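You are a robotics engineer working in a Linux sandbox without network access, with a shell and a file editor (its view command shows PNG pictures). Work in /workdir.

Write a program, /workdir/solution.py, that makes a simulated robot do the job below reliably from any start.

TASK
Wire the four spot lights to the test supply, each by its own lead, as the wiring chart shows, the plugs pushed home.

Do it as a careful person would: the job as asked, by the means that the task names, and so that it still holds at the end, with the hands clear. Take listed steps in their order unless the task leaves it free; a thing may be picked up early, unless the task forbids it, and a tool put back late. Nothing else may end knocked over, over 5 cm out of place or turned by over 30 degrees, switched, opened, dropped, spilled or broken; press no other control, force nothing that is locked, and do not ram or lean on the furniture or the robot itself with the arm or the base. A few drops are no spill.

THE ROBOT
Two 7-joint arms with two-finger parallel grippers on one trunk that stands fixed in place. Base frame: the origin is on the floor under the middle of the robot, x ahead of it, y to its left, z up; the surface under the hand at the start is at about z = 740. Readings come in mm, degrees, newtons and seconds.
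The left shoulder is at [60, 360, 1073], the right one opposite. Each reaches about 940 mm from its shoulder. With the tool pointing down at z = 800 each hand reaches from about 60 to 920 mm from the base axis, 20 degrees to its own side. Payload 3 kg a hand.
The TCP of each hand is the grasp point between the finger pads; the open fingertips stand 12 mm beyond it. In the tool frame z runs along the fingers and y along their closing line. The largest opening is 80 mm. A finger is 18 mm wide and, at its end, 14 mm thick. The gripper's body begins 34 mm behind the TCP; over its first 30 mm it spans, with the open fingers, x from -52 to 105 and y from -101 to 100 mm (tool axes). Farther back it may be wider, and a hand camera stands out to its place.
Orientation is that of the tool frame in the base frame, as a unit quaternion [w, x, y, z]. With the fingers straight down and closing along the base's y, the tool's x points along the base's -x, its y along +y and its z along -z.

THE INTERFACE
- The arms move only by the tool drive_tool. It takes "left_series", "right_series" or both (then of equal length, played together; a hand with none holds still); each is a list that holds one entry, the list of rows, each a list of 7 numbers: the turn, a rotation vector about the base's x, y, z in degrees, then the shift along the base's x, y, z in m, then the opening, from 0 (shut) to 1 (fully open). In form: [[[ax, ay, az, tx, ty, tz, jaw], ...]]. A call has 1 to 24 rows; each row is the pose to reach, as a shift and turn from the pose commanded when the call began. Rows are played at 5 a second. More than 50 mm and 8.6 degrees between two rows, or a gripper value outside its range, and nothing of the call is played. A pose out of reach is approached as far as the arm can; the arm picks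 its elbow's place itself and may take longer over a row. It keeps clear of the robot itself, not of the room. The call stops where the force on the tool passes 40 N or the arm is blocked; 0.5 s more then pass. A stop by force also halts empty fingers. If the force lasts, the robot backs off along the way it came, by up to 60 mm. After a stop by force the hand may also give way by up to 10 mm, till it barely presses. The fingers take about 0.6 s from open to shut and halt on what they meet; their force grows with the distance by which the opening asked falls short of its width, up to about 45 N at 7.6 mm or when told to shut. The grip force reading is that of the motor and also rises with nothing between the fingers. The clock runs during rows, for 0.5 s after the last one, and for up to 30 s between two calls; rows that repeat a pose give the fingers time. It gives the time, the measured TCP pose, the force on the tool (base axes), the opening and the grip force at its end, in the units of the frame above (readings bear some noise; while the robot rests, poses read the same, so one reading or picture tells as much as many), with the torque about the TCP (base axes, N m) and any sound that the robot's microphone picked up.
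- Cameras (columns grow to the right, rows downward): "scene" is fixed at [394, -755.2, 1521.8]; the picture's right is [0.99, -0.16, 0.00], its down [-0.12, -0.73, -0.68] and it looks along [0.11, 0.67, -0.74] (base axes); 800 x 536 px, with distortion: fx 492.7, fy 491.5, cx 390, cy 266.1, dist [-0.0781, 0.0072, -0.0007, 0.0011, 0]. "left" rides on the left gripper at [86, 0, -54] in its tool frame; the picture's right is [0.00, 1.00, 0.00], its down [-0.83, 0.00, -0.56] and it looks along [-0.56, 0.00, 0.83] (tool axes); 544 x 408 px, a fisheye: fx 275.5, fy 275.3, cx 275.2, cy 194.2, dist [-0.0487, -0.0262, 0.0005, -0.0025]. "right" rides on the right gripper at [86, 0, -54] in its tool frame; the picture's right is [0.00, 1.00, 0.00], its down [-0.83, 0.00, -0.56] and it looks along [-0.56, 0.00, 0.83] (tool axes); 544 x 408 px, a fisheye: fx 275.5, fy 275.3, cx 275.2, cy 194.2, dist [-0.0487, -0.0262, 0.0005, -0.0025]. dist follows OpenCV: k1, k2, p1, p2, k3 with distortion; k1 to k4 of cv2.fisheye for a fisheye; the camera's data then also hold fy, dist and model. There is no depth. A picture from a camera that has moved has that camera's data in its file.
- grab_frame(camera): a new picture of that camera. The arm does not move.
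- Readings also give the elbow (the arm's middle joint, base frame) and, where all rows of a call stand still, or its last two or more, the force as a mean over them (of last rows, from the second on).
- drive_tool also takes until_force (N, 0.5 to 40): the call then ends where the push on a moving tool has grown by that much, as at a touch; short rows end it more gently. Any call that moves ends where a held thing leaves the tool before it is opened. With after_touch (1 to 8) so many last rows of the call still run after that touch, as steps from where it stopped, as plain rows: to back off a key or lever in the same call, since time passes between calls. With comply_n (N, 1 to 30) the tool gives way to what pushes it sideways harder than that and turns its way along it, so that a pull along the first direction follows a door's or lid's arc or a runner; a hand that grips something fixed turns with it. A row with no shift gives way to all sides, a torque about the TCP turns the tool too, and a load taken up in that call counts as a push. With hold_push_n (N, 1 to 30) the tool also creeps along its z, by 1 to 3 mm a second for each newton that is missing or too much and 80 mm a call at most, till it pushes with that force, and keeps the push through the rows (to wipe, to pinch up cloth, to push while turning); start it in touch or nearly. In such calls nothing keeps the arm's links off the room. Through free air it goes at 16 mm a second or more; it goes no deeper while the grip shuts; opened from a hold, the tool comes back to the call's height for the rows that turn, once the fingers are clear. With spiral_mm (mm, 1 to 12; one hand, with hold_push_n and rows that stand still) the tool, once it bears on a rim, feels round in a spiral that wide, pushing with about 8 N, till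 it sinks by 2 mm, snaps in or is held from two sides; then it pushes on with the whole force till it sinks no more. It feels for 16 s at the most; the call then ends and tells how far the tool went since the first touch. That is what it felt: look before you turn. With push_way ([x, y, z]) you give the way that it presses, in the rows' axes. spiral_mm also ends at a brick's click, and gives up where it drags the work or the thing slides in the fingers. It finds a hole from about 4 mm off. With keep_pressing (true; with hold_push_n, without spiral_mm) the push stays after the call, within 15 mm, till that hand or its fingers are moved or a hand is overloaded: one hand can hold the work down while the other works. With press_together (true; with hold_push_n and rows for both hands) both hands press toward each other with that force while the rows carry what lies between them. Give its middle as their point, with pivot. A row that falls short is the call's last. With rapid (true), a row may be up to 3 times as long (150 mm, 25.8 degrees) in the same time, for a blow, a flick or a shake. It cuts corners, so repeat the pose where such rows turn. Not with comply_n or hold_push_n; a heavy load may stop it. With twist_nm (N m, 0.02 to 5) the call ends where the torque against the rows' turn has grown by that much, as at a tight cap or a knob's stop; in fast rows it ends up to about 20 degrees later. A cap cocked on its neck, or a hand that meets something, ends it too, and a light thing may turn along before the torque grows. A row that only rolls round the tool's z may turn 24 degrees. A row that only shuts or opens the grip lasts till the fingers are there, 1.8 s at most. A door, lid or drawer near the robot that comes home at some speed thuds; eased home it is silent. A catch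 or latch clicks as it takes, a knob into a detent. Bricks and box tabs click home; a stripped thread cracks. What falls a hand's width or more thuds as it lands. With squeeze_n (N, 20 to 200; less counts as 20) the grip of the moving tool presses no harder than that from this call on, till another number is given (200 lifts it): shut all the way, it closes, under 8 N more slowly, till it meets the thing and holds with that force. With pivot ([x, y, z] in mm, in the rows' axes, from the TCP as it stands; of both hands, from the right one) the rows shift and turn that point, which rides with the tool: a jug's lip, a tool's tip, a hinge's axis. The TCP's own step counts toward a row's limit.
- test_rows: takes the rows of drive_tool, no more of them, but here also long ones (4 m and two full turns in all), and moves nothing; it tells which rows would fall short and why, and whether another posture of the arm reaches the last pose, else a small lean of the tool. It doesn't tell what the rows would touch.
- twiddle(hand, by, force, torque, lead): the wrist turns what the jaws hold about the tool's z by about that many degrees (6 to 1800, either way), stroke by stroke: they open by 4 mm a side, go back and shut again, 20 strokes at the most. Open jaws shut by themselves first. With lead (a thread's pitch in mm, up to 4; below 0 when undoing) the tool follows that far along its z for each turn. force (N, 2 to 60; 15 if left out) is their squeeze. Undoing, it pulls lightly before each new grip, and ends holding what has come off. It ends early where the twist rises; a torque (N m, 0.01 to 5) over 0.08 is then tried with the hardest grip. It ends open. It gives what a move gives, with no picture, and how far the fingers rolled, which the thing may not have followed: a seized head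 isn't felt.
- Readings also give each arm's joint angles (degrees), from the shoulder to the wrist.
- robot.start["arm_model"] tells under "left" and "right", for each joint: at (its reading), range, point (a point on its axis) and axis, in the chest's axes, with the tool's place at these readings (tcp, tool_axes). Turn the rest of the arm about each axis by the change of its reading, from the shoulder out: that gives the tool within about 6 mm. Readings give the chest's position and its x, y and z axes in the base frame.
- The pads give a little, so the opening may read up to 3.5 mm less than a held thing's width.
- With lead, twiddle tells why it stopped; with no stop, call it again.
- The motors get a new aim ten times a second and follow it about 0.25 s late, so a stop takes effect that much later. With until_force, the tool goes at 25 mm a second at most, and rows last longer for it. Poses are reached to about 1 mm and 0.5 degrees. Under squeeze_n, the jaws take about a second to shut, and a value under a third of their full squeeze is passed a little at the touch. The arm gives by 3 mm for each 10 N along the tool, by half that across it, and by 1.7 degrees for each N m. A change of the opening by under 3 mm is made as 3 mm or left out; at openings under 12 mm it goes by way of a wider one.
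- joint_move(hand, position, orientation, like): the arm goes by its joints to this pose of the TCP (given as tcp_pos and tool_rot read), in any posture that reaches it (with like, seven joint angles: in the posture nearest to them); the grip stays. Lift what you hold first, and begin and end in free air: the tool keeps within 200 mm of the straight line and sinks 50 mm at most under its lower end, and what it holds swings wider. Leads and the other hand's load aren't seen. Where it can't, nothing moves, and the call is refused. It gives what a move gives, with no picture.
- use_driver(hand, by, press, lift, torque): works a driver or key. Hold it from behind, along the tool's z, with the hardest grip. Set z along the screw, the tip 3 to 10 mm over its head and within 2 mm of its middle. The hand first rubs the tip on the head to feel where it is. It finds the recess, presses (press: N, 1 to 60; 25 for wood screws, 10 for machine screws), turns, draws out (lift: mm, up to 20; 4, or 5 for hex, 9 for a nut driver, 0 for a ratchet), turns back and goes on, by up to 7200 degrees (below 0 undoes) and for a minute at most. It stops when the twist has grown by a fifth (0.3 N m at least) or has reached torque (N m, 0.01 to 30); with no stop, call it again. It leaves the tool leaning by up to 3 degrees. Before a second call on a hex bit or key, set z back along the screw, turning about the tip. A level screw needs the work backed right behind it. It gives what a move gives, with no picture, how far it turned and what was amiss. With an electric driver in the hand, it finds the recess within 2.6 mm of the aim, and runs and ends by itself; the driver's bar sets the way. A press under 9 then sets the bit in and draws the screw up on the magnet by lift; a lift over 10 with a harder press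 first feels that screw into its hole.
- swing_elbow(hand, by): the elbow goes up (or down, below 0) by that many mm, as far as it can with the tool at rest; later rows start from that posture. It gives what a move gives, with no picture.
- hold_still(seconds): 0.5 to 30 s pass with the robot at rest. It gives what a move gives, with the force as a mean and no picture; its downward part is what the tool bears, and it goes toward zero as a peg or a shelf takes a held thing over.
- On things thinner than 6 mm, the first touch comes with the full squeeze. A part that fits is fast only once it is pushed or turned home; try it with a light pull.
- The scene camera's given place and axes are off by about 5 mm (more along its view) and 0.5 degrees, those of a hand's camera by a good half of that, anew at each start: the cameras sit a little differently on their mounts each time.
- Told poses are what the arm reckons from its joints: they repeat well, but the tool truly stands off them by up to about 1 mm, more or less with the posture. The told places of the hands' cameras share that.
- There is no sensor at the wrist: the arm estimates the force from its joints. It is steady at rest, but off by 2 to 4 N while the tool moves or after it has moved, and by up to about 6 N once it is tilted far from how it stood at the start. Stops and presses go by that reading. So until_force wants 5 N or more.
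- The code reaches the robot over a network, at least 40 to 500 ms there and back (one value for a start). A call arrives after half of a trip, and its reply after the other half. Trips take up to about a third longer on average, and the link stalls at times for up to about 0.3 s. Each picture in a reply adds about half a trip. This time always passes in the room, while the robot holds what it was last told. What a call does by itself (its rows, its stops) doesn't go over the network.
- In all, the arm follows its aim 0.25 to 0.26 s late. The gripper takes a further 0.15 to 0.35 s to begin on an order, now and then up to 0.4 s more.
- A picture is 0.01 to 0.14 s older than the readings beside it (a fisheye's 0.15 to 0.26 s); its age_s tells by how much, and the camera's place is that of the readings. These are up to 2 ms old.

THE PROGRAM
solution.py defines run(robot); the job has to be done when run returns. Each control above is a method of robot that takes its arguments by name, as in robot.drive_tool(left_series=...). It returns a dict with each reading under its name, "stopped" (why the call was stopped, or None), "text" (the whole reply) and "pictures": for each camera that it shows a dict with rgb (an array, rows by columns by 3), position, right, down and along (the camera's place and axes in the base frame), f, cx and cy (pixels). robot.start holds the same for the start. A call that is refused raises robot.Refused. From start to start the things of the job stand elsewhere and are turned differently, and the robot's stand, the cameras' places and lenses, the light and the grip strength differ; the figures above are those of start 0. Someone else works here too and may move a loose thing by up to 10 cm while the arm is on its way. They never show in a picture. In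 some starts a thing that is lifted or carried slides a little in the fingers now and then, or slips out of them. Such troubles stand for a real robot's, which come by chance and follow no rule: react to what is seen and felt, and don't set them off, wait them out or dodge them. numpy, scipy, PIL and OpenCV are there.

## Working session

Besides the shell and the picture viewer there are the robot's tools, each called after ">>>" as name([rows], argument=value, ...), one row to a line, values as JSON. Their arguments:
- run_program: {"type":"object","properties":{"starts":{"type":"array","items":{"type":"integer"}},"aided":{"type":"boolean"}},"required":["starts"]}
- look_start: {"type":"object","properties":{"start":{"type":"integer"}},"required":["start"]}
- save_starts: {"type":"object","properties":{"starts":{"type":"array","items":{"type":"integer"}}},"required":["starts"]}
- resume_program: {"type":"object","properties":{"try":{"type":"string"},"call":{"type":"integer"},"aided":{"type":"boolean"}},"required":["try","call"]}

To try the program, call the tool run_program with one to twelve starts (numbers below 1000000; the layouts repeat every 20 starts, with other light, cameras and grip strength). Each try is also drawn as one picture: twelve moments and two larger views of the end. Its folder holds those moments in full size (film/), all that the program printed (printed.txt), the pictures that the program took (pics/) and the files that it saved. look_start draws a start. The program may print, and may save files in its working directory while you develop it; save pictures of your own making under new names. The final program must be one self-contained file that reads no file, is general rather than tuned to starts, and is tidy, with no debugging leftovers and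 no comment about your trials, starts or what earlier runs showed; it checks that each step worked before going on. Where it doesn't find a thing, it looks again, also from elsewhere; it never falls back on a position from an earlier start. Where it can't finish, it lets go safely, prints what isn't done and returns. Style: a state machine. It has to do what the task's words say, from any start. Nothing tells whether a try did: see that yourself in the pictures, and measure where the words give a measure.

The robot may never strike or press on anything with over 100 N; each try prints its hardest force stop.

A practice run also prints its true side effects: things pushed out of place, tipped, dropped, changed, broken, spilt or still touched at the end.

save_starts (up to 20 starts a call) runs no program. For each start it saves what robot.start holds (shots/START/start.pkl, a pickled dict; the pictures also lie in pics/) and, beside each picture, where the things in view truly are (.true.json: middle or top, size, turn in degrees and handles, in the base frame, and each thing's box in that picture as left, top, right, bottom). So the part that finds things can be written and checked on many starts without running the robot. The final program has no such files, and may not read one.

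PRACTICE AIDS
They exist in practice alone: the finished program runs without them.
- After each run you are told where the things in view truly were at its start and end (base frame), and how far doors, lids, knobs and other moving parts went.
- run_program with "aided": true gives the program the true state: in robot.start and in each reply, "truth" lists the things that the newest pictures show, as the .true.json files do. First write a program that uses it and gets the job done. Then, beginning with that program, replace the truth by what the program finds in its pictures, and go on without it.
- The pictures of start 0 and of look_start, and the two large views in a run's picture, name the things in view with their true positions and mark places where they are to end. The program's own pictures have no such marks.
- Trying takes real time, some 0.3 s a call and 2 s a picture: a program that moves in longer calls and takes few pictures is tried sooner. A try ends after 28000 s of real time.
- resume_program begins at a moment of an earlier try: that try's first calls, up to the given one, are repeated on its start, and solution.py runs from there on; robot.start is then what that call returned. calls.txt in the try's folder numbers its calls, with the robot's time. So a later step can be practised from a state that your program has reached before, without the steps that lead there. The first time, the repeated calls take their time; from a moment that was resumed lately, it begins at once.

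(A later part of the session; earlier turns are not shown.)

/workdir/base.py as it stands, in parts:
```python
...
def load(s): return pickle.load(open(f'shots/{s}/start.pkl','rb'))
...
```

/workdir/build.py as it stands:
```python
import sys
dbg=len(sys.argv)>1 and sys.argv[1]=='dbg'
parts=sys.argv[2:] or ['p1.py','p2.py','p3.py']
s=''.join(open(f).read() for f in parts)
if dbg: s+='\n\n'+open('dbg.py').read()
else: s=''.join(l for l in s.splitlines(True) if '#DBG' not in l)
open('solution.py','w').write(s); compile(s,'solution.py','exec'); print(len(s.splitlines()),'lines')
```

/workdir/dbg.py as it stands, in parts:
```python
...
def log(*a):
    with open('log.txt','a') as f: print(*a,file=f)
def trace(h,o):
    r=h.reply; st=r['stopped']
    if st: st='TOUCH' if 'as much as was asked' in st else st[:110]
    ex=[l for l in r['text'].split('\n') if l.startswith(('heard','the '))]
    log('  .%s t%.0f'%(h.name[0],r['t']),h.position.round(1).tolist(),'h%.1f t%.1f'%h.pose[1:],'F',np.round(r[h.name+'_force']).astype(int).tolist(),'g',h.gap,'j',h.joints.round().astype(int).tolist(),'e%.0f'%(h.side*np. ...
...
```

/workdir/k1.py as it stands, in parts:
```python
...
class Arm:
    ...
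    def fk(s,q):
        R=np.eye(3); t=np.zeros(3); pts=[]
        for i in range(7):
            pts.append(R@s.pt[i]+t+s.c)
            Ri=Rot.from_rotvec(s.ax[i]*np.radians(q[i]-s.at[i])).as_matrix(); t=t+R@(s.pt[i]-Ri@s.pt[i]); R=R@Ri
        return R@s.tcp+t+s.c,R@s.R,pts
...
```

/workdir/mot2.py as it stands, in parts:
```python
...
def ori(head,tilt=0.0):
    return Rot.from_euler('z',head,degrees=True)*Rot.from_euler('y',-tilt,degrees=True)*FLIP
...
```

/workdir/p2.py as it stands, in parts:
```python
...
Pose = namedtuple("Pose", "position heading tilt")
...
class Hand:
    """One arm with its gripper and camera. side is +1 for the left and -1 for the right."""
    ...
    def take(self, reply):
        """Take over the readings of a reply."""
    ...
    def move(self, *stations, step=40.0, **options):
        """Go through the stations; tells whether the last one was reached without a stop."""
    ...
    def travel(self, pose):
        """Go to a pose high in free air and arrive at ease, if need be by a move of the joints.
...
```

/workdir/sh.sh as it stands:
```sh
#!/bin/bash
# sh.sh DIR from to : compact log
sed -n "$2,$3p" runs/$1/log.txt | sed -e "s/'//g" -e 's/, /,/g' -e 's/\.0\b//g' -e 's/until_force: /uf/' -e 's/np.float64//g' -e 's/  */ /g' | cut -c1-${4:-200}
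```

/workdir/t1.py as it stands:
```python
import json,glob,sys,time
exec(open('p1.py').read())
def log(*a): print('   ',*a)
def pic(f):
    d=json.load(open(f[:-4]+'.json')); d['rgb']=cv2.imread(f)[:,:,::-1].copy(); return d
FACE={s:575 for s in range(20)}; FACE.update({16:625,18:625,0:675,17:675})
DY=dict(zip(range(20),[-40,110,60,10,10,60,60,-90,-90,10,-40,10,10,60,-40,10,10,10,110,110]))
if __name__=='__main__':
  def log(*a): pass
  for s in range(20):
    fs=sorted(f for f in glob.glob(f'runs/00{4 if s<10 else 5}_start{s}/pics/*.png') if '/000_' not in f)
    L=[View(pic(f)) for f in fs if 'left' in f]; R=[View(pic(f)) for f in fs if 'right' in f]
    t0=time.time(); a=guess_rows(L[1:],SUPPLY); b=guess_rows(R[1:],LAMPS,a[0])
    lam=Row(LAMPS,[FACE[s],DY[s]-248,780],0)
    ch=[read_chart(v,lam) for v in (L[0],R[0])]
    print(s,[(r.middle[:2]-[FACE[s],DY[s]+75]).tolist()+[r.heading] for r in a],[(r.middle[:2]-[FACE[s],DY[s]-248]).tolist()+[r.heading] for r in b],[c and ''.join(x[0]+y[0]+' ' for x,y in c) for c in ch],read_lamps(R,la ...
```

```bash
cd /workdir; cat k1.py | head -50; cat ed.py
```

```text
from base import *
from mot2 import ori
from scipy.optimize import least_squares
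S=load(11)
class Arm:
    def __init__(s,h):
        A=S['arm_model'][h]; s.at=np.array(A['at']); s.rg=np.array(A['range']); s.pt=np.array(A['point']); s.ax=np.array(A['axis']); s.ax/=np.linalg.norm(s.ax,axis=1)[:,None]
        s.tcp=np.array(A['tcp']); s.R=np.array(A['tool_axes']).T; s.c=np.array(S['chest position'])
    def fk(s,q):
        R=np.eye(3); t=np.zeros(3); pts=[]
        for i in range(7):
            pts.append(R@s.pt[i]+t+s.c)
            Ri=Rot.from_rotvec(s.ax[i]*np.radians(q[i]-s.at[i])).as_matrix(); t=t+R@(s.pt[i]-Ri@s.pt[i]); R=R@Ri
        return R@s.tcp+t+s.c,R@s.R,pts
    def ik(s,p,R,q0,w=0.02):
        def f(q):
            a,B,_=s.fk(q); return np.r_[a-p,Rot.from_matrix(B@R.T).as_rotvec(degrees=True)*3,w*(q-q0)*[1,.3,1,.3,.3,.3,.1]]
        r=least_squares(f,np.clip(q0,s.rg[:,0]+4,s.rg[:,1]-4),bounds=(s.rg[:,0]+3,s.rg[:,1]-3)); return r.x,np.linalg.norm(r.fun[:6])
if __name__=='__main__':
    print(S['chest position'],S['arm_model']['left']['range'])
    a=Arm('right')
    for name,x,z,head,tilt in [('ins',556,790,0,20),('ins back',420,800,0,20),('pinch',555,762,0,45),('pinch back',440,770,0,45),('pick',280,757,-90,20),('pick',450,757,-90,20)]:
        for y in (-50,-200,-360,-460,-545):
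            o=[]
            for q0 in ([0,10,0,140,0,-10,-180],[0,10,0,140,-150,20,-20],[0,10,0,140,150,20,20]):
                q,e=a.ik(np.array([x,y,z]),ori(head,tilt).as_matrix(),np.array(q0,float)); o.append(' '.join('%4d'%v for v in q)+(' !%3d'%e if e>1 else '     '))
            print('%-10s %4d |'%(name,y),'|'.join(o))
def sub(s,a,b):
    assert s.count(a)==1,(s.count(a),a)
    return s.replace(a,b)
def between(s,a,b,new):
    i=s.index(a); j=s.index(b,i); return s[:i]+new+s[j:]
```

```bash
cd /workdir && for d in 41:103 46:112 54:222; do s=${d%:*}; t=${d#*:}; n=$(grep -n "\.[lr] t$t " runs/013_start$s/log.txt | head -1 | cut -d: -f1); ./sh.sh 013_start$s $((n-16)) $n 130 | grep -v -E "shot|^found|^hover|^plan"; echo; done; ./sh.sh 013_start41 1 45 130 | grep -v shot
```

```text
 .l t91 [555,210.1,789.1] h0 t19.6 F [-2,-1,-1] g 13.3 j [-47,46,56,133,-100,35,-92] e202 {uf22} TOUCH [heard: snap]
short 2.5
== RELEASE supply blue
 .l t92 [555.6,209.4,790.3] h0.1 t20 F [1,0,0] g 25.3 j [-47,46,56,133,-101,35,-92] e202 
 .l t94 [545.4,209,885.8] h0.2 t20.1 F [0,-2,-1] g 25.3 j [-60,33,73,140,-82,33,-103] e173 
== CHOOSE supply None
 .l t97 [406.3,184.3,946.2] h90 t20.3 F [0,-2,-2] g 25.3 j [-81,22,115,147,-41,64,-27] e107 
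== APPROACH supply red
 .l t100 [415.7,110.7,803.2] h96.2 t20 F [-1,-2,0] g 25.3 j [-86,-30,130,139,17,38,-54] e-143 
 .l t101 [415,119.7,783.2] h97.6 t19.9 F [-2,0,0] g 25.3 j [-89,-33,133,139,20,36,-55] e-150 
== GRASP supply red
 .l t103 [413.9,127.1,761] h97.7 t19.9 F [2,-2,2] g 25.3 j [-92,-36,136,139,23,33,-57] e-157 {uf8} 

spot [128,113,751]
 .l t96 [446.5,248.7,797.5] h5.3 t0.1 F [2,-1,1] g 27 j [-66,46,68,148,-77,43,-107] e233 
 .l t98 [448,247.7,766.9] h5 t0.1 F [1,0,0] g 27 j [-60,48,62,145,-82,41,-104] e237 {uf8} 
 .l t99 [447.8,247.7,767] h5.2 t0.1 F [0,0,0] g 37.8 j [-60,48,62,145,-82,41,-104] e237 
 .l t101 [447.6,248.4,885.1] h5.2 t0.1 F [0,0,0] g 37.8 j [-82,43,91,151,-62,51,-116] e224 
== CHOOSE supply None
 .l t105 [406.4,135,945.5] h90.5 t19.9 F [1,0,1] g 24.9 j [-72,13,111,142,-31,61,-29] e62 
== APPROACH supply blue
 .l t109 [452.4,229.6,798.6] h99.6 t20.4 F [0,0,3] g 24.9 j [-101,-27,130,145,10,30,-60] e-135 
 .l t110 [450.3,235.1,779.5] h101.1 t19.8 F [0,-2,4] g 24.9 j [-105,-30,134,145,13,28,-61] e-141 
== GRASP supply blue
 .l t112 [448.9,242.7,757.3] h101.6 t19.8 F [0,-2,3] g 24.9 j [-109,-33,138,145,16,25,-63] e-148 {uf8} 

 .l t209 [555.3,10.3,790.5] h-0 t19.9 F [-1,0,2] g 25.3 j [-15,51,52,116,-89,43,-84] e172 
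 .l t211 [545.5,10.2,885.2] h-0 t20 F [0,0,1] g 25.3 j [-23,41,63,122,-76,46,-91] e163 
== CHOOSE supply None
== NEXT_ROUND supply None
 .l t214 [400,419.4,1000.5] h89.8 t9.9 F [-2,-2,1] g 25.3 j [-129,53,125,157,-54,73,-56] e228 
== CHOOSE lamp None
 .r t216 [403.9,-335.4,944.5] h-90.1 t20.5 F [-2,-1,1] g 24.8 j [-122,29,132,158,-49,60,-42] e121 
== APPROACH lamp blue
 .r t219 [442.7,-311.2,799.6] h-85.1 t19.9 F [-1,-1,1] g 24.8 j [-117,-18,132,155,-20,18,-60] e-89 
 .r t220 [441.5,-317.8,779.4] h-85.2 t19.9 F [-2,-2,1] g 24.8 j [-121,-22,136,155,-17,14,-62] e-104 
== GRASP lamp blue
 .r t222 [442.2,-325.4,756.5] h-85.1 t20.2 F [0,-2,1] g 24.8 j [-125,-28,140,154,-15,9,-62] e-119 {uf8} 

== NEXT_ROUND lamp None
 .r t3 [399.9,-560.2,999.6] h-89.8 t9.9 F [0,0,0] g 80 j [-2,-26,-26,155,-27,47,-99] e64 
 .r t9 [400.1,-560,999.6] h-90 t10 F [2,1,0] g 80 j [-142,50,117,151,-58,69,-76] e230 joint_move 
== SURVEY supply None
 .l t11 [480,39.2,920.2] h179.8 t-9.9 F [1,0,1] g 80 j [13,8,25,136,-19,30,53] e18 
 .l t12 [479.7,170.7,920.1] h180.2 t-10.1 F [-1,-3,0] g 80 j [5,-3,20,151,-8,23,32] e-6 
 .l t15 [505,148,870] h181 t-14.9 F [0,-2,-1] g 80 j [7,10,15,145,-37,14,58] e21 
 .l t16 [502.7,214.7,869.5] h180.8 t-15.1 F [0,-2,1] g 80 j [1,7,13,151,-34,9,47] e17 
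 .l t20 [439.1,181.1,880.6] h91.1 t15.2 F [-1,0,-1] g 80 j [-5,3,33,147,-23,40,-42] e3 
 .l t24 [438.5,215,834.8] h0.7 t29.8 F [0,-2,1] g 80 j [-10,9,25,151,-126,13,-42] e33 
 .l t25 [439.5,146.6,835.2] h1.6 t29.7 F [-1,1,-1] g 80 j [-3,12,28,148,-109,18,-50] e40 
calibrate 20 [4 4 5 4] [ 1.39 1.65 1.18 0.06 0.13 0.17 576.06 184.63 780.39 0.12] 1.01
 .l t28 [439.4,180.1,944.6] h91 t10.2 F [-1,-2,-1] g 80 j [-4,-9,33,148,-6,45,-57] e-30 
 .l t31 [438.7,180.9,945.3] h90.9 t9.8 F [0,1,-2] g 80 j [-73,38,102,144,-52,65,-24] e190 joint_move 
== NEXT_ROUND supply None
 .l t33 [399.4,419.4,999.9] h90 t10.2 F [2,-3,0] g 80 j [-120,64,120,156,-61,84,-50] e275 
== SURVEY lamp None
 .r t36 [480.1,-330.1,920.1] h-180.4 t-9.9 F [0,0,2] g 80 j [-123,15,122,157,-32,24,27] e74 
 .r t38 [479.7,-199.8,920.1] h-179.8 t-10.1 F [1,0,1] g 80 j [-110,7,129,152,-21,24,37] e31 
 .r t42 [505.9,-82.4,870.7] h-179.8 t-15.1 F [-1,1,1] g 80 j [-107,-17,142,141,6,14,32] e-64 
 .r t43 [505.6,-192.8,870.8] h-179.8 t-15.1 F [0,0,1] g 80 j [-115,-10,138,151,3,8,21] e-41 
 .r t48 [442,-137.3,880.1] h-90.3 t15.1 F [0,-2,1] g 80 j [-105,-8,139,143,-12,41,-46] e-35 
 .r t52 [440.3,-191.7,834.6] h0.2 t30 F [-1,-1,3] g 80 j [-120,-13,141,145,-136,4,-22] e-37 
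 .r t53 [441.2,-81.4,834.5] h0.1 t30 F [0,-3,2] g 80 j [-97,-22,130,141,-96,1,-46] e-78 
calibrate 19 [3 5 5 5] [ -0.03 -1.52 -0.14 0.07 -0.08 0.11 574.51 -138.52 780.02 -0.17] 0.7
 .r t55 [440.2,-136.7,945] h0 t30 F [1,-1,1] g 80 j [-98,17,125,155,-79,26,-84] e79 
 .r t58 [441,-136.6,945] h-90 t10.1 F [1,0,1] g 80 j [-62,35,97,140,-49,64,-22] e176 joint_move 
== NEXT_ROUND lamp None
== READ_CHART lamp None
 .r t61 [479.7,1.4,1020] h-180.2 t-40.2 F [0,-3,3] g 80 j [-80,4,124,136,-68,32,98] e17 
```

```bash
cd /workdir && cat > e2.py <<'E'


def run(robot):
    h = Hand(robot, "right")
    P = lambda x, y, z, hd, t: Pose(np.array([x, y, z], float), hd, t)
    def sw(by):
        z0 = h.reply["right_elbow"][2]
        try:
            h.take(robot.swing_elbow(hand="right", by=by))
        except robot.Refused as e:
            log("refused", e); return
        trace(h, "swing %d dz %.0f z %.0f" % (by, h.reply["right_elbow"][2] - z0, h.reply["right_elbow"][2]))
        log([l for l in h.reply["text"].split("\n") if not l.startswith(("left_", "right_", "chest", "t:"))])
    h.travel(P(404, -335, 945, -90, 20))
    sw(-30); sw(-30); sw(-30)
    log("down"); h.move(P(442, -311, 830, -85, 20))
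    log("turn"); h.move(P(470, -300, 830, -135, 0)); h.move(P(493, -300, 830, -180, -22))
    sw(-40); sw(-40)
    h.move(P(450, -320, 830, -185, 0))
    log("far"); h.move(P(404, -335, 900, -90, 20)); h.move(P(300, -380, 810, -90, 20))
    sw(-40); sw(-40)
    h.move(P(270, -270, 800, -100, 20))
    sw(-40); sw(-40)
    h.move(P(400, -300, 830, -90, 20)); h.move(P(490, -460, 830, 0, 20))
    sw(-40)
    h.move(P(404, -335, 945, -90, 20))
    sw(100); sw(100); sw(-60); sw(-60)
E
python3 build.py dbg p1.py p2.py e2.py
```

```text
598 lines
```

>>> run_program(starts=[1])

```text
start 1: the program ran to its end; ended at 49 s after 26 calls; force stops 0; side effects: none; picture: runs/014_start1/film.png
truly, at the start (base frame, mm): red lead middle [432.0, -107.0, 743.0]; red plug middle [412.0, 133.0, 747.0], turned -115.0 degrees; red plug middle [479.0, -344.0, 747.0], turned 44.0 degrees; blue lead middle [492.0, 87.0, 743.0]; blue plug middle [456.0, 313.0, 747.0], turned 26.0 degrees; blue plug middle [527.0, -139.0, 747.0], turned 28.0 degrees; yellow lead middle [316.0, 67.0, 743.0]; yellow plug middle [320.0, 308.0, 747.0], turned 7.0 degrees; yellow plug middle [313.0, -173.0, 747.0], turned 8.0 degrees; green lead middle [426.0, 19.0, 743.0]; green plug middle [397.0, 246.0, 747.0], turned 25.0 degrees; green plug middle [456.0, -208.0, 747.0], turned 23.0 degrees; green stick lamp middle [544.0, 461.0, 803.0], turned -170.0 degrees; red stick lamp middle [480.0, 461.0, 803.0], turned -130.0 degrees; green stick lamp middle [416.0, 461.0, 803.0], turned 30.0 degrees; red stick lamp middle [544.0, 525.0, 803.0], turned -10.0 degrees
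truly, at the end (base frame, mm): red lead middle [432.0, -107.0, 743.0]; red plug middle [412.0, 133.0, 747.0], turned -115.0 degrees; red plug middle [479.0, -344.0, 747.0], turned 44.0 degrees; blue lead middle [492.0, 87.0, 743.0]; blue plug middle [456.0, 313.0, 747.0], turned 26.0 degrees; blue plug middle [527.0, -139.0, 747.0], turned 28.0 degrees; yellow lead middle [316.0, 67.0, 743.0]; yellow plug middle [320.0, 308.0, 747.0], turned 7.0 degrees; yellow plug middle [313.0, -173.0, 747.0], turned 8.0 degrees; green lead middle [426.0, 19.0, 743.0]; green plug middle [397.0, 246.0, 747.0], turned 25.0 degrees; green plug middle [456.0, -208.0, 747.0], turned 23.0 degrees; guard nut middle [355.0, -505.0, 746.0], turned -90.0 degrees; bowl guard middle [520.0, -520.0, 759.0], turned -90.0 degrees; fan motor middle [340.0, -600.0, 797.0], turned -82.0 degrees; green stick lamp middle [544.0, 461.0, 803.0], turned -170.0 degrees
```

```bash
cd /workdir && ./sh.sh 014_start1 1 80 260 | sed 's/F \[[^]]*\] g [0-9.]* //'
```

```text
 .r t3 [403.1,-334.5,945.2] h-89.9 t20 j [7,-21,4,161,-25,47,-60] e-5 
 .r t8 [403.6,-335,945.5] h-90.1 t20 j [-106,42,117,157,-60,72,-35] e199 joint_move 
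 .r t9 [404.2,-335,945.1] h-90.1 t20 j [-102,48,114,156,-63,77,-32] e223 swing -30 dz -21 z 1311 
[]
 .r t10 [404.2,-334.9,945.1] h-90.1 t19.9 j [-98,54,111,156,-67,82,-30] e249 swing -30 dz -28 z 1283 
[]
 .r t12 [404.3,-334.9,945.1] h-90.1 t20 j [-95,61,110,155,-70,89,-28] e271 swing -30 dz -31 z 1252 
[]
down
 .r t13 [440.9,-310.9,830.3] h-85.1 t20.1 j [-76,58,83,149,-87,78,-23] e261 
turn
 .r t16 [470.5,-299.9,829.8] h-135 t-0.1 j [-82,65,80,146,-83,64,15] e294 
 .r t18 [493.5,-300.4,829.9] h-180 t-22.1 j [-86,67,77,151,-113,56,74] e303 
 .r t19 [493.5,-300.4,829.8] h-179.8 t-22 j [-88,75,78,152,-115,62,71] e316 swing -40 dz -40 z 1140 
[]
 .r t20 [493.4,-300.4,829.9] h-179.7 t-22 j [-90,82,78,152,-117,68,68] e323 swing -40 dz -39 z 1101 
[]
 .r t22 [449.6,-320.2,829.8] h-184.8 t0.1 j [-90,81,83,150,-91,80,64] e320 
far
 .r t26 [403.9,-334.6,899.8] h-90.2 t20.2 j [-89,75,99,156,-83,99,-23] e305 
 .r t29 [324.3,-369,831.9] h-90.2 t19.9 j [-138,13,134,173,-65,32,-32] e53 
 .r t30 [324.6,-369.1,832] h-90.2 t19.9 j [-137,13,134,173,-65,32,-32] e53 swing -40 dz 0 z 1394 
[right hand out of reach,approached as far as the arm can: row 1]
 .r t32 [324.5,-369.1,832] h-90.2 t19.9 j [-137,13,134,173,-65,32,-32] e53 swing -40 dz 0 z 1394 
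[right hand out of reach,approached as far as the arm can: row 1]
 .r t33 [306.1,-336.2,820.6] h-93.4 t20.1 j [-127,11,131,174,-62,32,-23] e46 
 .r t34 [306.4,-336.2,820.8] h-93.4 t20 j [-127,11,131,174,-62,32,-23] e47 swing -40 dz 0 z 1394 
[right hand out of reach,approached as far as the arm can: row 1]
 .r t35 [306.4,-336.2,820.7] h-93.4 t20 j [-127,11,131,174,-62,32,-23] e47 swing -40 dz 0 z 1394 
[right hand out of reach,approached as far as the arm can: row 1]
 .r t36 [400.4,-299.5,830.2] h-90.1 t20 j [-115,-3,129,160,-38,29,-41] e-19 
 .r t40 [489.4,-460.7,829.7] h0.4 t19.8 j [-153,-31,124,143,-86,-32,-110] e-78 
 .r t41 [489.3,-460.4,829.8] h0.2 t19.8 j [-153,-31,124,143,-86,-32,-110] e-77 swing -40 dz -0 z 1320 
[right hand out of reach,approached as far as the arm can: row 1]
 .r t44 [426.3,-367,914.8] h-66.4 t20.2 j [-101,-28,102,134,-163,-33,57] e-149 
 .r t45 [426.4,-367.2,914.7] h-66.5 t20.1 j [-101,-28,102,134,-163,-33,57] e-149 swing 100 dz 0 z 1343 
[right hand out of reach,approached as far as the arm can: row 1]
 .r t46 [426.4,-367.2,914.7] h-66.5 t20.1 j [-101,-28,102,134,-163,-33,57] e-149 swing 100 dz 0 z 1343 
[right hand out of reach,approached as far as the arm can: row 1]
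 .r t48 [426.4,-367.2,914.7] h-66.5 t20.1 j [-101,-28,102,134,-163,-33,57] e-149 swing -60 dz 0 z 1343 
[right hand out of reach,approached as far as the arm can: row 1]
 .r t49 [426.4,-367.2,914.7] h-66.5 t20.1 j [-101,-28,102,134,-163,-33,57] e-149 swing -60 dz 0 z 1343 
[right hand out of reach,approached as far as the arm can: row 1]
```

```bash
cd /workdir && cat k2.py | head -30; cat > k3.py <<'E'
from k1 import *
a=Arm('right'); sh=np.array([60,-360,1073.])
print(a.pt.round(), a.tcp.round())
def ikp(p,R,q0,phi):
    def f(q):
        t,B,pts=a.fk(q); w=pts[5]-sh; u=w/np.linalg.norm(w); e=pts[3]-sh; e=e-u*(e@u)
        up=np.array([0,0,1.])-u*u[2]; up/=np.linalg.norm(up); out=np.cross(u,up)
        ang=np.degrees(np.arctan2(e@out,e@up))
        return np.r_[t-p,Rot.from_matrix(B@R.T).as_rotvec(degrees=True)*3,ang-phi]
    r=least_squares(f,q0); return r.x,np.linalg.norm(r.fun)
for name,p,h,t in [('87 hover',(309,-374,799),-92,20),('87 grasp',(309,-389,757),-92,20),('43 hover',(272,-257,800),-103,20),('43 grasp',(270,-272,757),-101,20),('ins',(556,-461,790),0,20),('ins',(556,-114,790),0,20),('ins',(656,-10,790),0,20)]:
    print(name); q=np.array([-100,40,110,150,-60,65,-30.]) if h else np.array([-50,50,60,130,-100,40,-90.])
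    for phi in (20,40,60,80):
        q,e=ikp(np.array(p,float),ori(h,t).as_matrix(),q,phi); print('  ',phi,q.round().astype(int).tolist(),'%.1f'%e, a.fk(q)[2][3].round())
E
python3 k3.py
```

```text
from k1 import *
def swivel(a,q):
    _,_,P=a.fk(q); S,E,W=P[1],P[3],P[5]; n=(W-S)/np.linalg.norm(W-S)
    up=np.array([0,0,1.]); up=up-n*(up@n); up/=np.linalg.norm(up); lat=np.cross(up,n)
    return np.degrees(np.arctan2((E-S)@lat,(E-S)@up))
def iks(a,p,R,sw,q0):
    def f(q):
        b,B,_=a.fk(q); return np.r_[b-p,Rot.from_matrix(B@R.T).as_rotvec(degrees=True)*3,swivel(a,q)-sw]
    r=least_squares(f,np.clip(q0,a.rg[:,0]+1,a.rg[:,1]-1),bounds=(a.rg[:,0],a.rg[:,1])); return r.x,np.linalg.norm(r.fun)
if __name__=='__main__':
  a=Arm('right')
  for name,x,z,head,tilt in [('look',405,945,-90,20),('park',400,1000,-90,10),('far hov',290,800,-90,20),('far 885',320,885,-90,20),('pick',450,757,-90,20),('carry',447,812,0,20),('ins',556,790,0,20),('pinch',555,762,0,45),('pinchb',520,762,-180,-22),('down',450,768,0,0),('over',480,920,-180,-10),('chart',480,1020,-180,-40)]:
    for y in (-100,-360,-520):
        o=[]
        for sw in (-25,-40):
            az=np.degrees(np.arctan2(y+360,x-60))
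            q,e=iks(a,np.array([x,y,z]),ori(head,tilt).as_matrix(),sw,np.array([az-80,30,70,150,-70,40,az-head-150.]))
            o.append(' '.join('%4d'%v for v in q)+(' !%3d'%e if e>1 else '     '))
        print('%-8s %4d az%4d|'%(name,y,az),'|'.join(o))
[[  60. -360.    0.]
 [  60. -360.    0.]
 [ -19. -368.  306.]
 [  59. -352.  326.]
 [ 430. -280.  219.]
 [ 430. -280.  219.]
 [ 516. -264.  112.]] [ 516. -264.   12.]
87 hover
   20 [-97, 20, 87, 171, -84, 39, -17] 0.0 [ 128. -479. 1370.]
   40 [-100, 39, 85, 171, -92, 58, -16] 0.0 [ 106. -575. 1314.]
   60 [-103, 58, 83, 171, -99, 77, -18] 0.0 [  79. -646. 1230.]
   80 [-106, 77, 79, 172, -107, 95, -22] 0.0 [  50. -682. 1127.]
87 grasp
   20 [-69, 23, 55, 166, -98, 38, -8] 0.0 [ 182. -493. 1345.]
   40 [-88, 40, 67, 167, -103, 57, -11] 0.0 [ 144. -586. 1293.]
   60 [-98, 59, 70, 168, -109, 74, -16] 0.0 [  99. -652. 1214.]
   80 [-106, 76, 68, 170, -117, 91, -23] 0.0 [  49. -683. 1118.]
43 hover
   20 [-68, 20, 87, 170, -63, 41, 3] 0.0 [ 178. -431. 1369.]
   40 [-70, 39, 84, 168, -76, 59, 10] 0.0 [ 208. -527. 1312.]
   60 [-73, 59, 82, 167, -85, 78, 13] 0.0 [ 220. -600. 1226.]
   80 [-76, 79, 80, 167, -92, 96, 14] 0.0 [ 214. -644. 1122.]
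43 grasp
   20 [-42, 23, 55, 167, -78, 38, 12] 0.0 [ 230. -421. 1345.]
   40 [-60, 41, 67, 166, -88, 56, 14] 0.0 [ 242. -520. 1292.]
   60 [-69, 59, 70, 166, -95, 75, 14] 0.0 [ 235. -599. 1211.]
   80 [-76, 78, 70, 167, -103, 93, 11] 0.0 [ 210. -647. 1113.]
ins
   20 [-60, 35, 35, 133, -93, 9, -121] 0.0 [ 220. -541. 1293.]
   40 [-80, 49, 56, 134, -100, 26, -125] 0.0 [ 173. -613. 1246.]
   60 [-92, 66, 67, 135, -106, 42, -130] 0.0 [ 127. -664. 1172.]
   80 [-99, 84, 73, 137, -113, 59, -136] 0.0 [  89. -685. 1082.]
ins
   20 [-13, 36, 35, 126, -86, 24, -86] 0.0 [ 305. -369. 1289.]
   40 [-33, 50, 56, 126, -97, 41, -87] 0.0 [ 324. -448. 1243.]
   60 [-43, 66, 68, 127, -106, 57, -90] 0.0 [ 332. -511. 1172.]
   80 [-50, 84, 76, 129, -115, 73, -95] 0.0 [ 326. -549. 1085.]
ins
   20 [6, 48, 27, 100, -63, 30, -104] 0.0 [ 340. -296. 1229.]
   40 [-11, 59, 48, 99, -82, 44, -99] 0.0 [ 364. -355. 1191.]
   60 [-21, 72, 64, 99, -97, 58, -99] 0.0 [ 378. -400. 1136.]
   80 [-26, 87, 77, 99, -110, 71, -102] 0.0 [ 379. -428. 1069.]
```

```bash
cd /workdir && cat > e2.py <<'E'


def run(robot):
    h = Hand(robot, "right")
    P = lambda x, y, z, hd, t: Pose(np.array([x, y, z], float), hd, t)
    def sw(by):
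        z0 = h.reply["right_elbow"][2]
        h.take(robot.swing_elbow(hand="right", by=by))
        trace(h, "swing %d" % by)
    for y, x, hd in ((-385, 309, -92), (-272, 270, -101), (-330, 295, -90)):
        log("case", x, y)
        h.travel(P(404, -335, 945, -90, 20))
        sw(1255 - h.reply["right_elbow"][2])
        h.move(P(420, y, 885, hd, 20))
        h.move(P(380, y, 800, hd, 20))
        h.move(P(340, y, 790, hd, 20))
        h.move(P(x + 15, y, 785, hd, 20))
        h.move(P(x, y, 780, hd, 20))
        h.move(P(x, y, 768, hd, 20))
        h.move(P(x + 20, y, 790, hd, 20))
        h.move(P(400, y, 812, hd, 20))
        h.move(P(490, -460, 812, 0, 20))
E
python3 build.py dbg p1.py p2.py e2.py
```

```text
593 lines
```

>>> run_program(starts=[1])

```text
start 1: the program ran to its end; ended at 72 s after 36 calls; force stops 0; side effects: none; picture: runs/015_start1/film.png
truly, at the start (base frame, mm): red lead middle [432.0, -107.0, 743.0]; red plug middle [412.0, 133.0, 747.0], turned -115.0 degrees; red plug middle [479.0, -344.0, 747.0], turned 44.0 degrees; blue lead middle [492.0, 87.0, 743.0]; blue plug middle [456.0, 313.0, 747.0], turned 26.0 degrees; blue plug middle [527.0, -139.0, 747.0], turned 28.0 degrees; yellow lead middle [316.0, 67.0, 743.0]; yellow plug middle [320.0, 308.0, 747.0], turned 7.0 degrees; yellow plug middle [313.0, -173.0, 747.0], turned 8.0 degrees; green lead middle [426.0, 19.0, 743.0]; green plug middle [397.0, 246.0, 747.0], turned 25.0 degrees; green plug middle [456.0, -208.0, 747.0], turned 23.0 degrees; green stick lamp middle [544.0, 461.0, 803.0], turned -170.0 degrees; red stick lamp middle [480.0, 461.0, 803.0], turned -130.0 degrees; green stick lamp middle [416.0, 461.0, 803.0], turned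 30.0 degrees; red stick lamp middle [544.0, 525.0, 803.0], turned -10.0 degrees
truly, at the end (base frame, mm): red lead middle [432.0, -107.0, 743.0]; red plug middle [412.0, 133.0, 747.0], turned -115.0 degrees; red plug middle [479.0, -344.0, 747.0], turned 44.0 degrees; blue lead middle [492.0, 87.0, 743.0]; blue plug middle [456.0, 313.0, 747.0], turned 26.0 degrees; blue plug middle [527.0, -139.0, 747.0], turned 28.0 degrees; yellow lead middle [316.0, 67.0, 743.0]; yellow plug middle [320.0, 308.0, 747.0], turned 7.0 degrees; yellow plug middle [313.0, -173.0, 747.0], turned 8.0 degrees; green lead middle [426.0, 19.0, 743.0]; green plug middle [397.0, 246.0, 747.0], turned 25.0 degrees; green plug middle [456.0, -208.0, 747.0], turned 23.0 degrees; bowl guard middle [520.0, -520.0, 759.0], turned -90.0 degrees; guard nut middle [355.0, -505.0, 746.0], turned -90.0 degrees; fan motor middle [340.0, -600.0, 797.0], turned -82.0 degrees; green stick lamp middle [544.0, 461.0, 803.0], turned -170.0 degrees
```

```bash
cd /workdir && ./sh.sh 015_start1 1 80 260 | sed 's/F \[[^]]*\] g [0-9.]* //'
```

```text
case 309 -385
 .r t3 [404.2,-334.8,944.8] h-89.8 t20.3 j [7,-21,5,161,-26,47,-60] e-5 
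 .r t8 [403.9,-335.2,945.2] h-90.1 t20 j [-106,42,117,157,-60,72,-35] e199 joint_move 
 .r t9 [404.3,-335.1,945.1] h-90.1 t20 j [-95,61,110,155,-70,89,-28] e271 swing -77 
 .r t11 [420,-384.6,885.2] h-91.9 t19.9 j [-98,59,97,155,-81,82,-30] e271 
 .r t12 [379.3,-384.6,799.9] h-92 t20.2 j [-94,59,80,160,-96,76,-22] e277 
 .r t15 [340,-384.8,790.1] h-92 t20 j [-56,8,48,166,-78,26,-20] e37 
 .r t16 [324.1,-385.3,785] h-92.1 t19.7 j [-52,8,43,168,-81,25,-18] e35 
 .r t17 [324.2,-385.3,785] h-91.9 t19.7 j [-52,8,43,168,-81,25,-18] e35 stopped in row 1 (right hand): the arm was blocked (arm near the robots body); the commanded pose is now the 
 .r t18 [308.7,-384.5,768.2] h-92 t20 j [-51,13,40,167,-91,28,-9] e55 
 .r t19 [329.1,-386.1,789.6] h-92 t20 j [-51,6,43,168,-78,25,-20] e28 
 .r t20 [399.9,-384.4,812.2] h-92.1 t20.1 j [-50,7,45,159,-61,29,-35] e29 
 .r t24 [489.7,-459.9,812.3] h0.1 t19.8 j [-52,22,23,142,-105,-2,-107] e94 
case 270 -272
 .r t27 [403.4,-335.4,945.2] h-0.2 t19.9 j [-140,39,130,172,-65,28,-132] e142 
 .r t31 [404.2,-335.2,944.8] h-89.9 t19.9 j [-106,42,117,157,-60,72,-35] e199 joint_move 
 .r t32 [404.3,-335.3,944.7] h-89.8 t19.9 j [-96,60,110,156,-70,88,-28] e270 swing -76 
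 .r t34 [420,-271.5,884.9] h-101.3 t20.6 j [-74,53,93,148,-70,81,-9] e247 
 .r t35 [379.2,-272.3,800.5] h-101.1 t19.7 j [-68,54,78,153,-82,73,0] e255 
 .r t36 [340.2,-271.6,790.5] h-101.1 t19.8 j [-70,54,78,159,-84,72,4] e261 
 .r t40 [284.4,-271.9,784.9] h-100.6 t19.9 j [-16,5,36,170,-52,26,-8] e18 
 .r t41 [270.5,-272.6,780] h-101.2 t20.1 j [-9,5,30,172,-53,24,-6] e17 
 .r t42 [270.6,-271.3,767.9] h-100.7 t19.9 j [-8,10,27,170,-62,25,2] e33 
 .r t43 [289.8,-272.3,790.3] h-101.3 t20.1 j [-10,3,31,170,-46,26,-13] e8 
 .r t44 [400.4,-272,811.9] h-101.2 t20.2 j [-12,9,28,155,-41,34,-24] e18 
 .r t48 [489.4,-459.9,811.9] h0.8 t20 j [-34,23,8,134,-130,-8,-76] e60 
case 295 -330
 .r t52 [403.5,-335.6,944.9] h0.4 t20 j [-140,39,128,172,-66,29,-132] e147 
 .r t56 [404.3,-334.8,944.9] h-89.9 t20 j [-106,42,117,157,-60,72,-35] e199 joint_move 
 .r t57 [404.3,-335,944.8] h-89.9 t20 j [-95,61,109,155,-70,89,-28] e271 swing -76 
 .r t58 [419.3,-330.1,885.5] h-90.1 t20.1 j [-88,57,96,154,-78,82,-24] e263 
 .r t60 [379.6,-329.7,799.6] h-90.1 t20.1 j [-82,57,80,158,-92,75,-15] e270 
 .r t62 [339.9,-330.3,790.3] h-89.9 t20 j [-45,8,48,166,-70,28,-18] e38 
 .r t64 [309.9,-329.8,785.2] h-90.1 t20 j [-33,6,37,170,-73,24,-14] e23 
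 .r t65 [310.2,-329.8,785] h-90 t20 j [-33,6,37,170,-73,24,-14] e23 stopped in row 1 (right hand): the arm was blocked (arm near the robots body); the commanded pose is now the 
 .r t66 [294.9,-329.6,767.4] h-90.1 t20 j [-32,11,35,169,-84,26,-4] e44 
 .r t67 [300.9,-328.9,774.7] h-90 t20 j [-32,9,36,169,-80,26,-8] e35 stopped in row 1 (right hand): the arm was blocked (arm near the robots body); the commanded pose is now the 
 .r t68 [399.9,-330.7,811.5] h-90.1 t20 j [-33,7,38,159,-56,30,-32] e23 
 .r t72 [489.8,-460.4,812.3] h0.2 t20.2 j [-42,22,14,139,-115,-5,-94] e75 
```

```bash
cd /workdir && cat lay.py; python3 - <<'E'
import sys; sys.argv=['x']
exec(open('lay.py').read().split('for ')[0]) if False else None
import json,glob,numpy as np
for s in range(20):
    T=json.load(open(glob.glob(f'shots/{s}/**/*scene*.true.json',recursive=True)[0]))
    T=T['things'] if isinstance(T,dict) else T
    P=[t for t in T if 'plug' in t['name']]
    out=[]
    for col in ('red','blue','yellow','green'):
        pp=sorted([t for t in P if t['name'].startswith(col)],key=lambda t:-t['centre'][1])
        for side,t in zip((1,-1),pp):
            c=np.array(t['centre']); w=c[:2]-np.array([0,side*72])-[60,360*side]
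            r=np.hypot(*w)
            if r<345: out.append('%s%s(%d,%d) r%d'%(col[0],'LR'[side<0],c[0],c[1],r))
    print(s,*out)
E
```

```text
import json,glob,numpy as np
from t1 import FACE,DY
def plugs(s):
    P={}
    for f in glob.glob(f'shots/{s}/pics/*.true.json'):
        T=json.load(open(f))['things']
        for t in T:
            if t['name'].endswith(' lead'): P.setdefault(('L',t['name'].split()[0]),t)
            if t['name'].endswith(' plug'): P[(t['name'].split()[0],tuple(t['centre']))]=t
    out=[]
    for k,t in P.items():
        if k[0]=='L': continue
        c=np.array(t['centre']); L=P.get(('L',k[0]))
        h=None
        if L:
            e=min((np.array(q) for q in L['corners']),key=lambda q:np.linalg.norm(q-c)); d=c-e; h=np.degrees(np.arctan2(d[1],d[0]))
        out.append((k[0],c,h,t['tilt']))
    return out
if __name__=='__main__':
  for s in range(20):
    P=plugs(s); o=[]
    for side in (1,-1):
        Q=sorted([p for p in P if (p[1][1]-DY[s]+130)*side>0],key=lambda p:-p[1][0])
        o.append(' '.join('%s(%3.0f,%4.0f|%4.0f%s)'%(p[0][0],FACE[s]-p[1][0],p[1][1]-DY[s],p[2] if p[2] is not None else 999,'' if p[1][2]<748.5 else ' z%.0f'%p[1][2]) for p in Q))
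    print('%2d'%s,' L',o[0],'  R',o[1])
0
1 yL(320,308) r288
2 rR(363,-285) r336 yL(321,258) r313 yR(297,-223) r315
3 rR(368,-445) r308 yR(268,-279) r258
4
5 yR(339,-280) r317 gL(338,267) r323
6 yL(317,223) r331 yR(273,-257) r275
7 rR(370,-506) r318 yR(309,-395) r251
8 rR(383,-368) r329 yR(378,-545) r337
9 rR(395,-407) r335 yL(268,210) r304 yR(332,-267) r318
10 yR(293,-307) r264
11 yR(300,-319) r265
12 yR(377,-396) r319
13 yR(341,-277) r320
14 rR(338,-329) r296 yR(381,-469) r323
15 rR(395,-391) r337 yR(349,-409) r289
16 yR(378,-382) r321
17
18 yR(325,-247) r323
19
```

```bash
cd /workdir
python3 - <<'E'
import re,glob,numpy as np
A=[]
for d in sorted(glob.glob('runs/01[123]_start*')):
    for l in open(d+'/log.txt'):
        m=re.match(r'held (\w+) (\[.*?\]) misfit (\S+) T(\[.*?\])( tilt(\d+))?',l)
        if m:
            o=eval(m[2]);t=eval(m[4]);ti=int(m[6] or 90); A.append(o+t+[ti,float(m[3])])
            if abs(t[2])>1.4 or abs(t[0]-1.2)>2.2 or abs(ti-90)>2 or abs(t[1])>1.6: print(d[5:],l.strip())
A=np.array(A); print(len(A),A.mean(0).round(2),A.std(0).round(2))
E
grep -h "^!!" runs/01[123]_start*/log.txt | sed 's/the [a-z]* plug/the plug/' | sort | uniq -c; grep -l "thud" runs/01[123]_start*/log.txt
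```

```text
012_start55 held green [1.5, 0.0, 5.0] misfit 0.33 T[3.5,0.2,-0.1] tilt93
012_start57 held blue [-0.2, -0.3, 4.9] misfit 0.22 T[-1.1,0.4,0.4]
012_start57 held red [-0.9, -0.1, 4.6] misfit 0.19 T[-0.9,-0.1,1.5] tilt89
012_start57 held green [-1.1, -0.3, 5.4] misfit 0.33 T[-1.7,0.0,0.6] tilt91
012_start57 held yellow [-0.1, -0.2, 4.6] misfit 0.19 T[-1.1,-0.6,0.7]
012_start59 held red [0.3, -0.6, 5.3] misfit 0.24 T[1.2,-0.1,-0.3] tilt93
012_start59 held green [-0.7, -0.4, 6.4] misfit 0.31 T[-0.2,0.3,-0.7] tilt95
012_start59 held red [-0.3, -0.4, 6.7] misfit 0.26 T[0.3,0.2,-1.0] tilt93
012_start64 held red [-0.9, -0.2, 5.6] misfit 0.25 T[-1.3,-0.2,-0.5] tilt91
013_start41 held red [1.6, -0.6, 3.3] misfit 0.26 T[3.4,-0.5,1.8] tilt89
013_start43 held red [-0.1, -0.2, 4.6] misfit 0.21 T[2.4,-0.7,1.5] tilt86
013_start46 held red [4.4, -0.1, 5.3] misfit 0.33 T[4.9,1.2,0.6]
013_start52 held red [1.2, -0.2, 3.5] misfit 0.32 T[1.6,-0.3,0.3] tilt94
013_start52 held green [-2.1, 1.2, 0.2] misfit 0.21 T[3.1,-1.0,4.0] tilt77
013_start52 held green [-2.2, 0.5, 0.9] misfit 0.32 T[2.8,-1.0,2.5] tilt79
013_start87 held yellow [1.4, -0.4, 5.2] misfit 0.25 T[1.2,-0.6,-0.7] tilt98
013_start87 held yellow [0.4, -0.2, 6.0] misfit 0.25 T[1.2,0.3,-0.7] tilt98
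117 [-2.100e-01 -1.700e-01  4.420e+00  1.070e+00 -2.000e-02  2.500e-01
  9.026e+01  2.700e-01] [0.88 0.29 1.28 0.97 0.52 0.62 2.18 0.06]
      5 !! SETBACK in APPROACH the plug is not where it was
     11 !! SETBACK in APPROACH the right hand did not get through
      2 !! SETBACK in CARRY the plug could not be carried
     19 !! SETBACK in CHOOSE the right hand did not get through
     30 !! SETBACK in CLEAR the right hand did not get through
      1 !! SETBACK in GRASP the plug is not properly between the fingers
      2 !! SETBACK in INSERT the plug does not go in
      6 !! SETBACK in PICK the fingers did not get down to the plug
      1 !! SETBACK in PICK the plug is not properly between the fingers
      3 !! SETBACK in PICK the plug is not where it was
      1 !! SETBACK in RELEASE the right hand did not get through
      6 !! SETBACK in SET_DOWN the plug could not be carried
```

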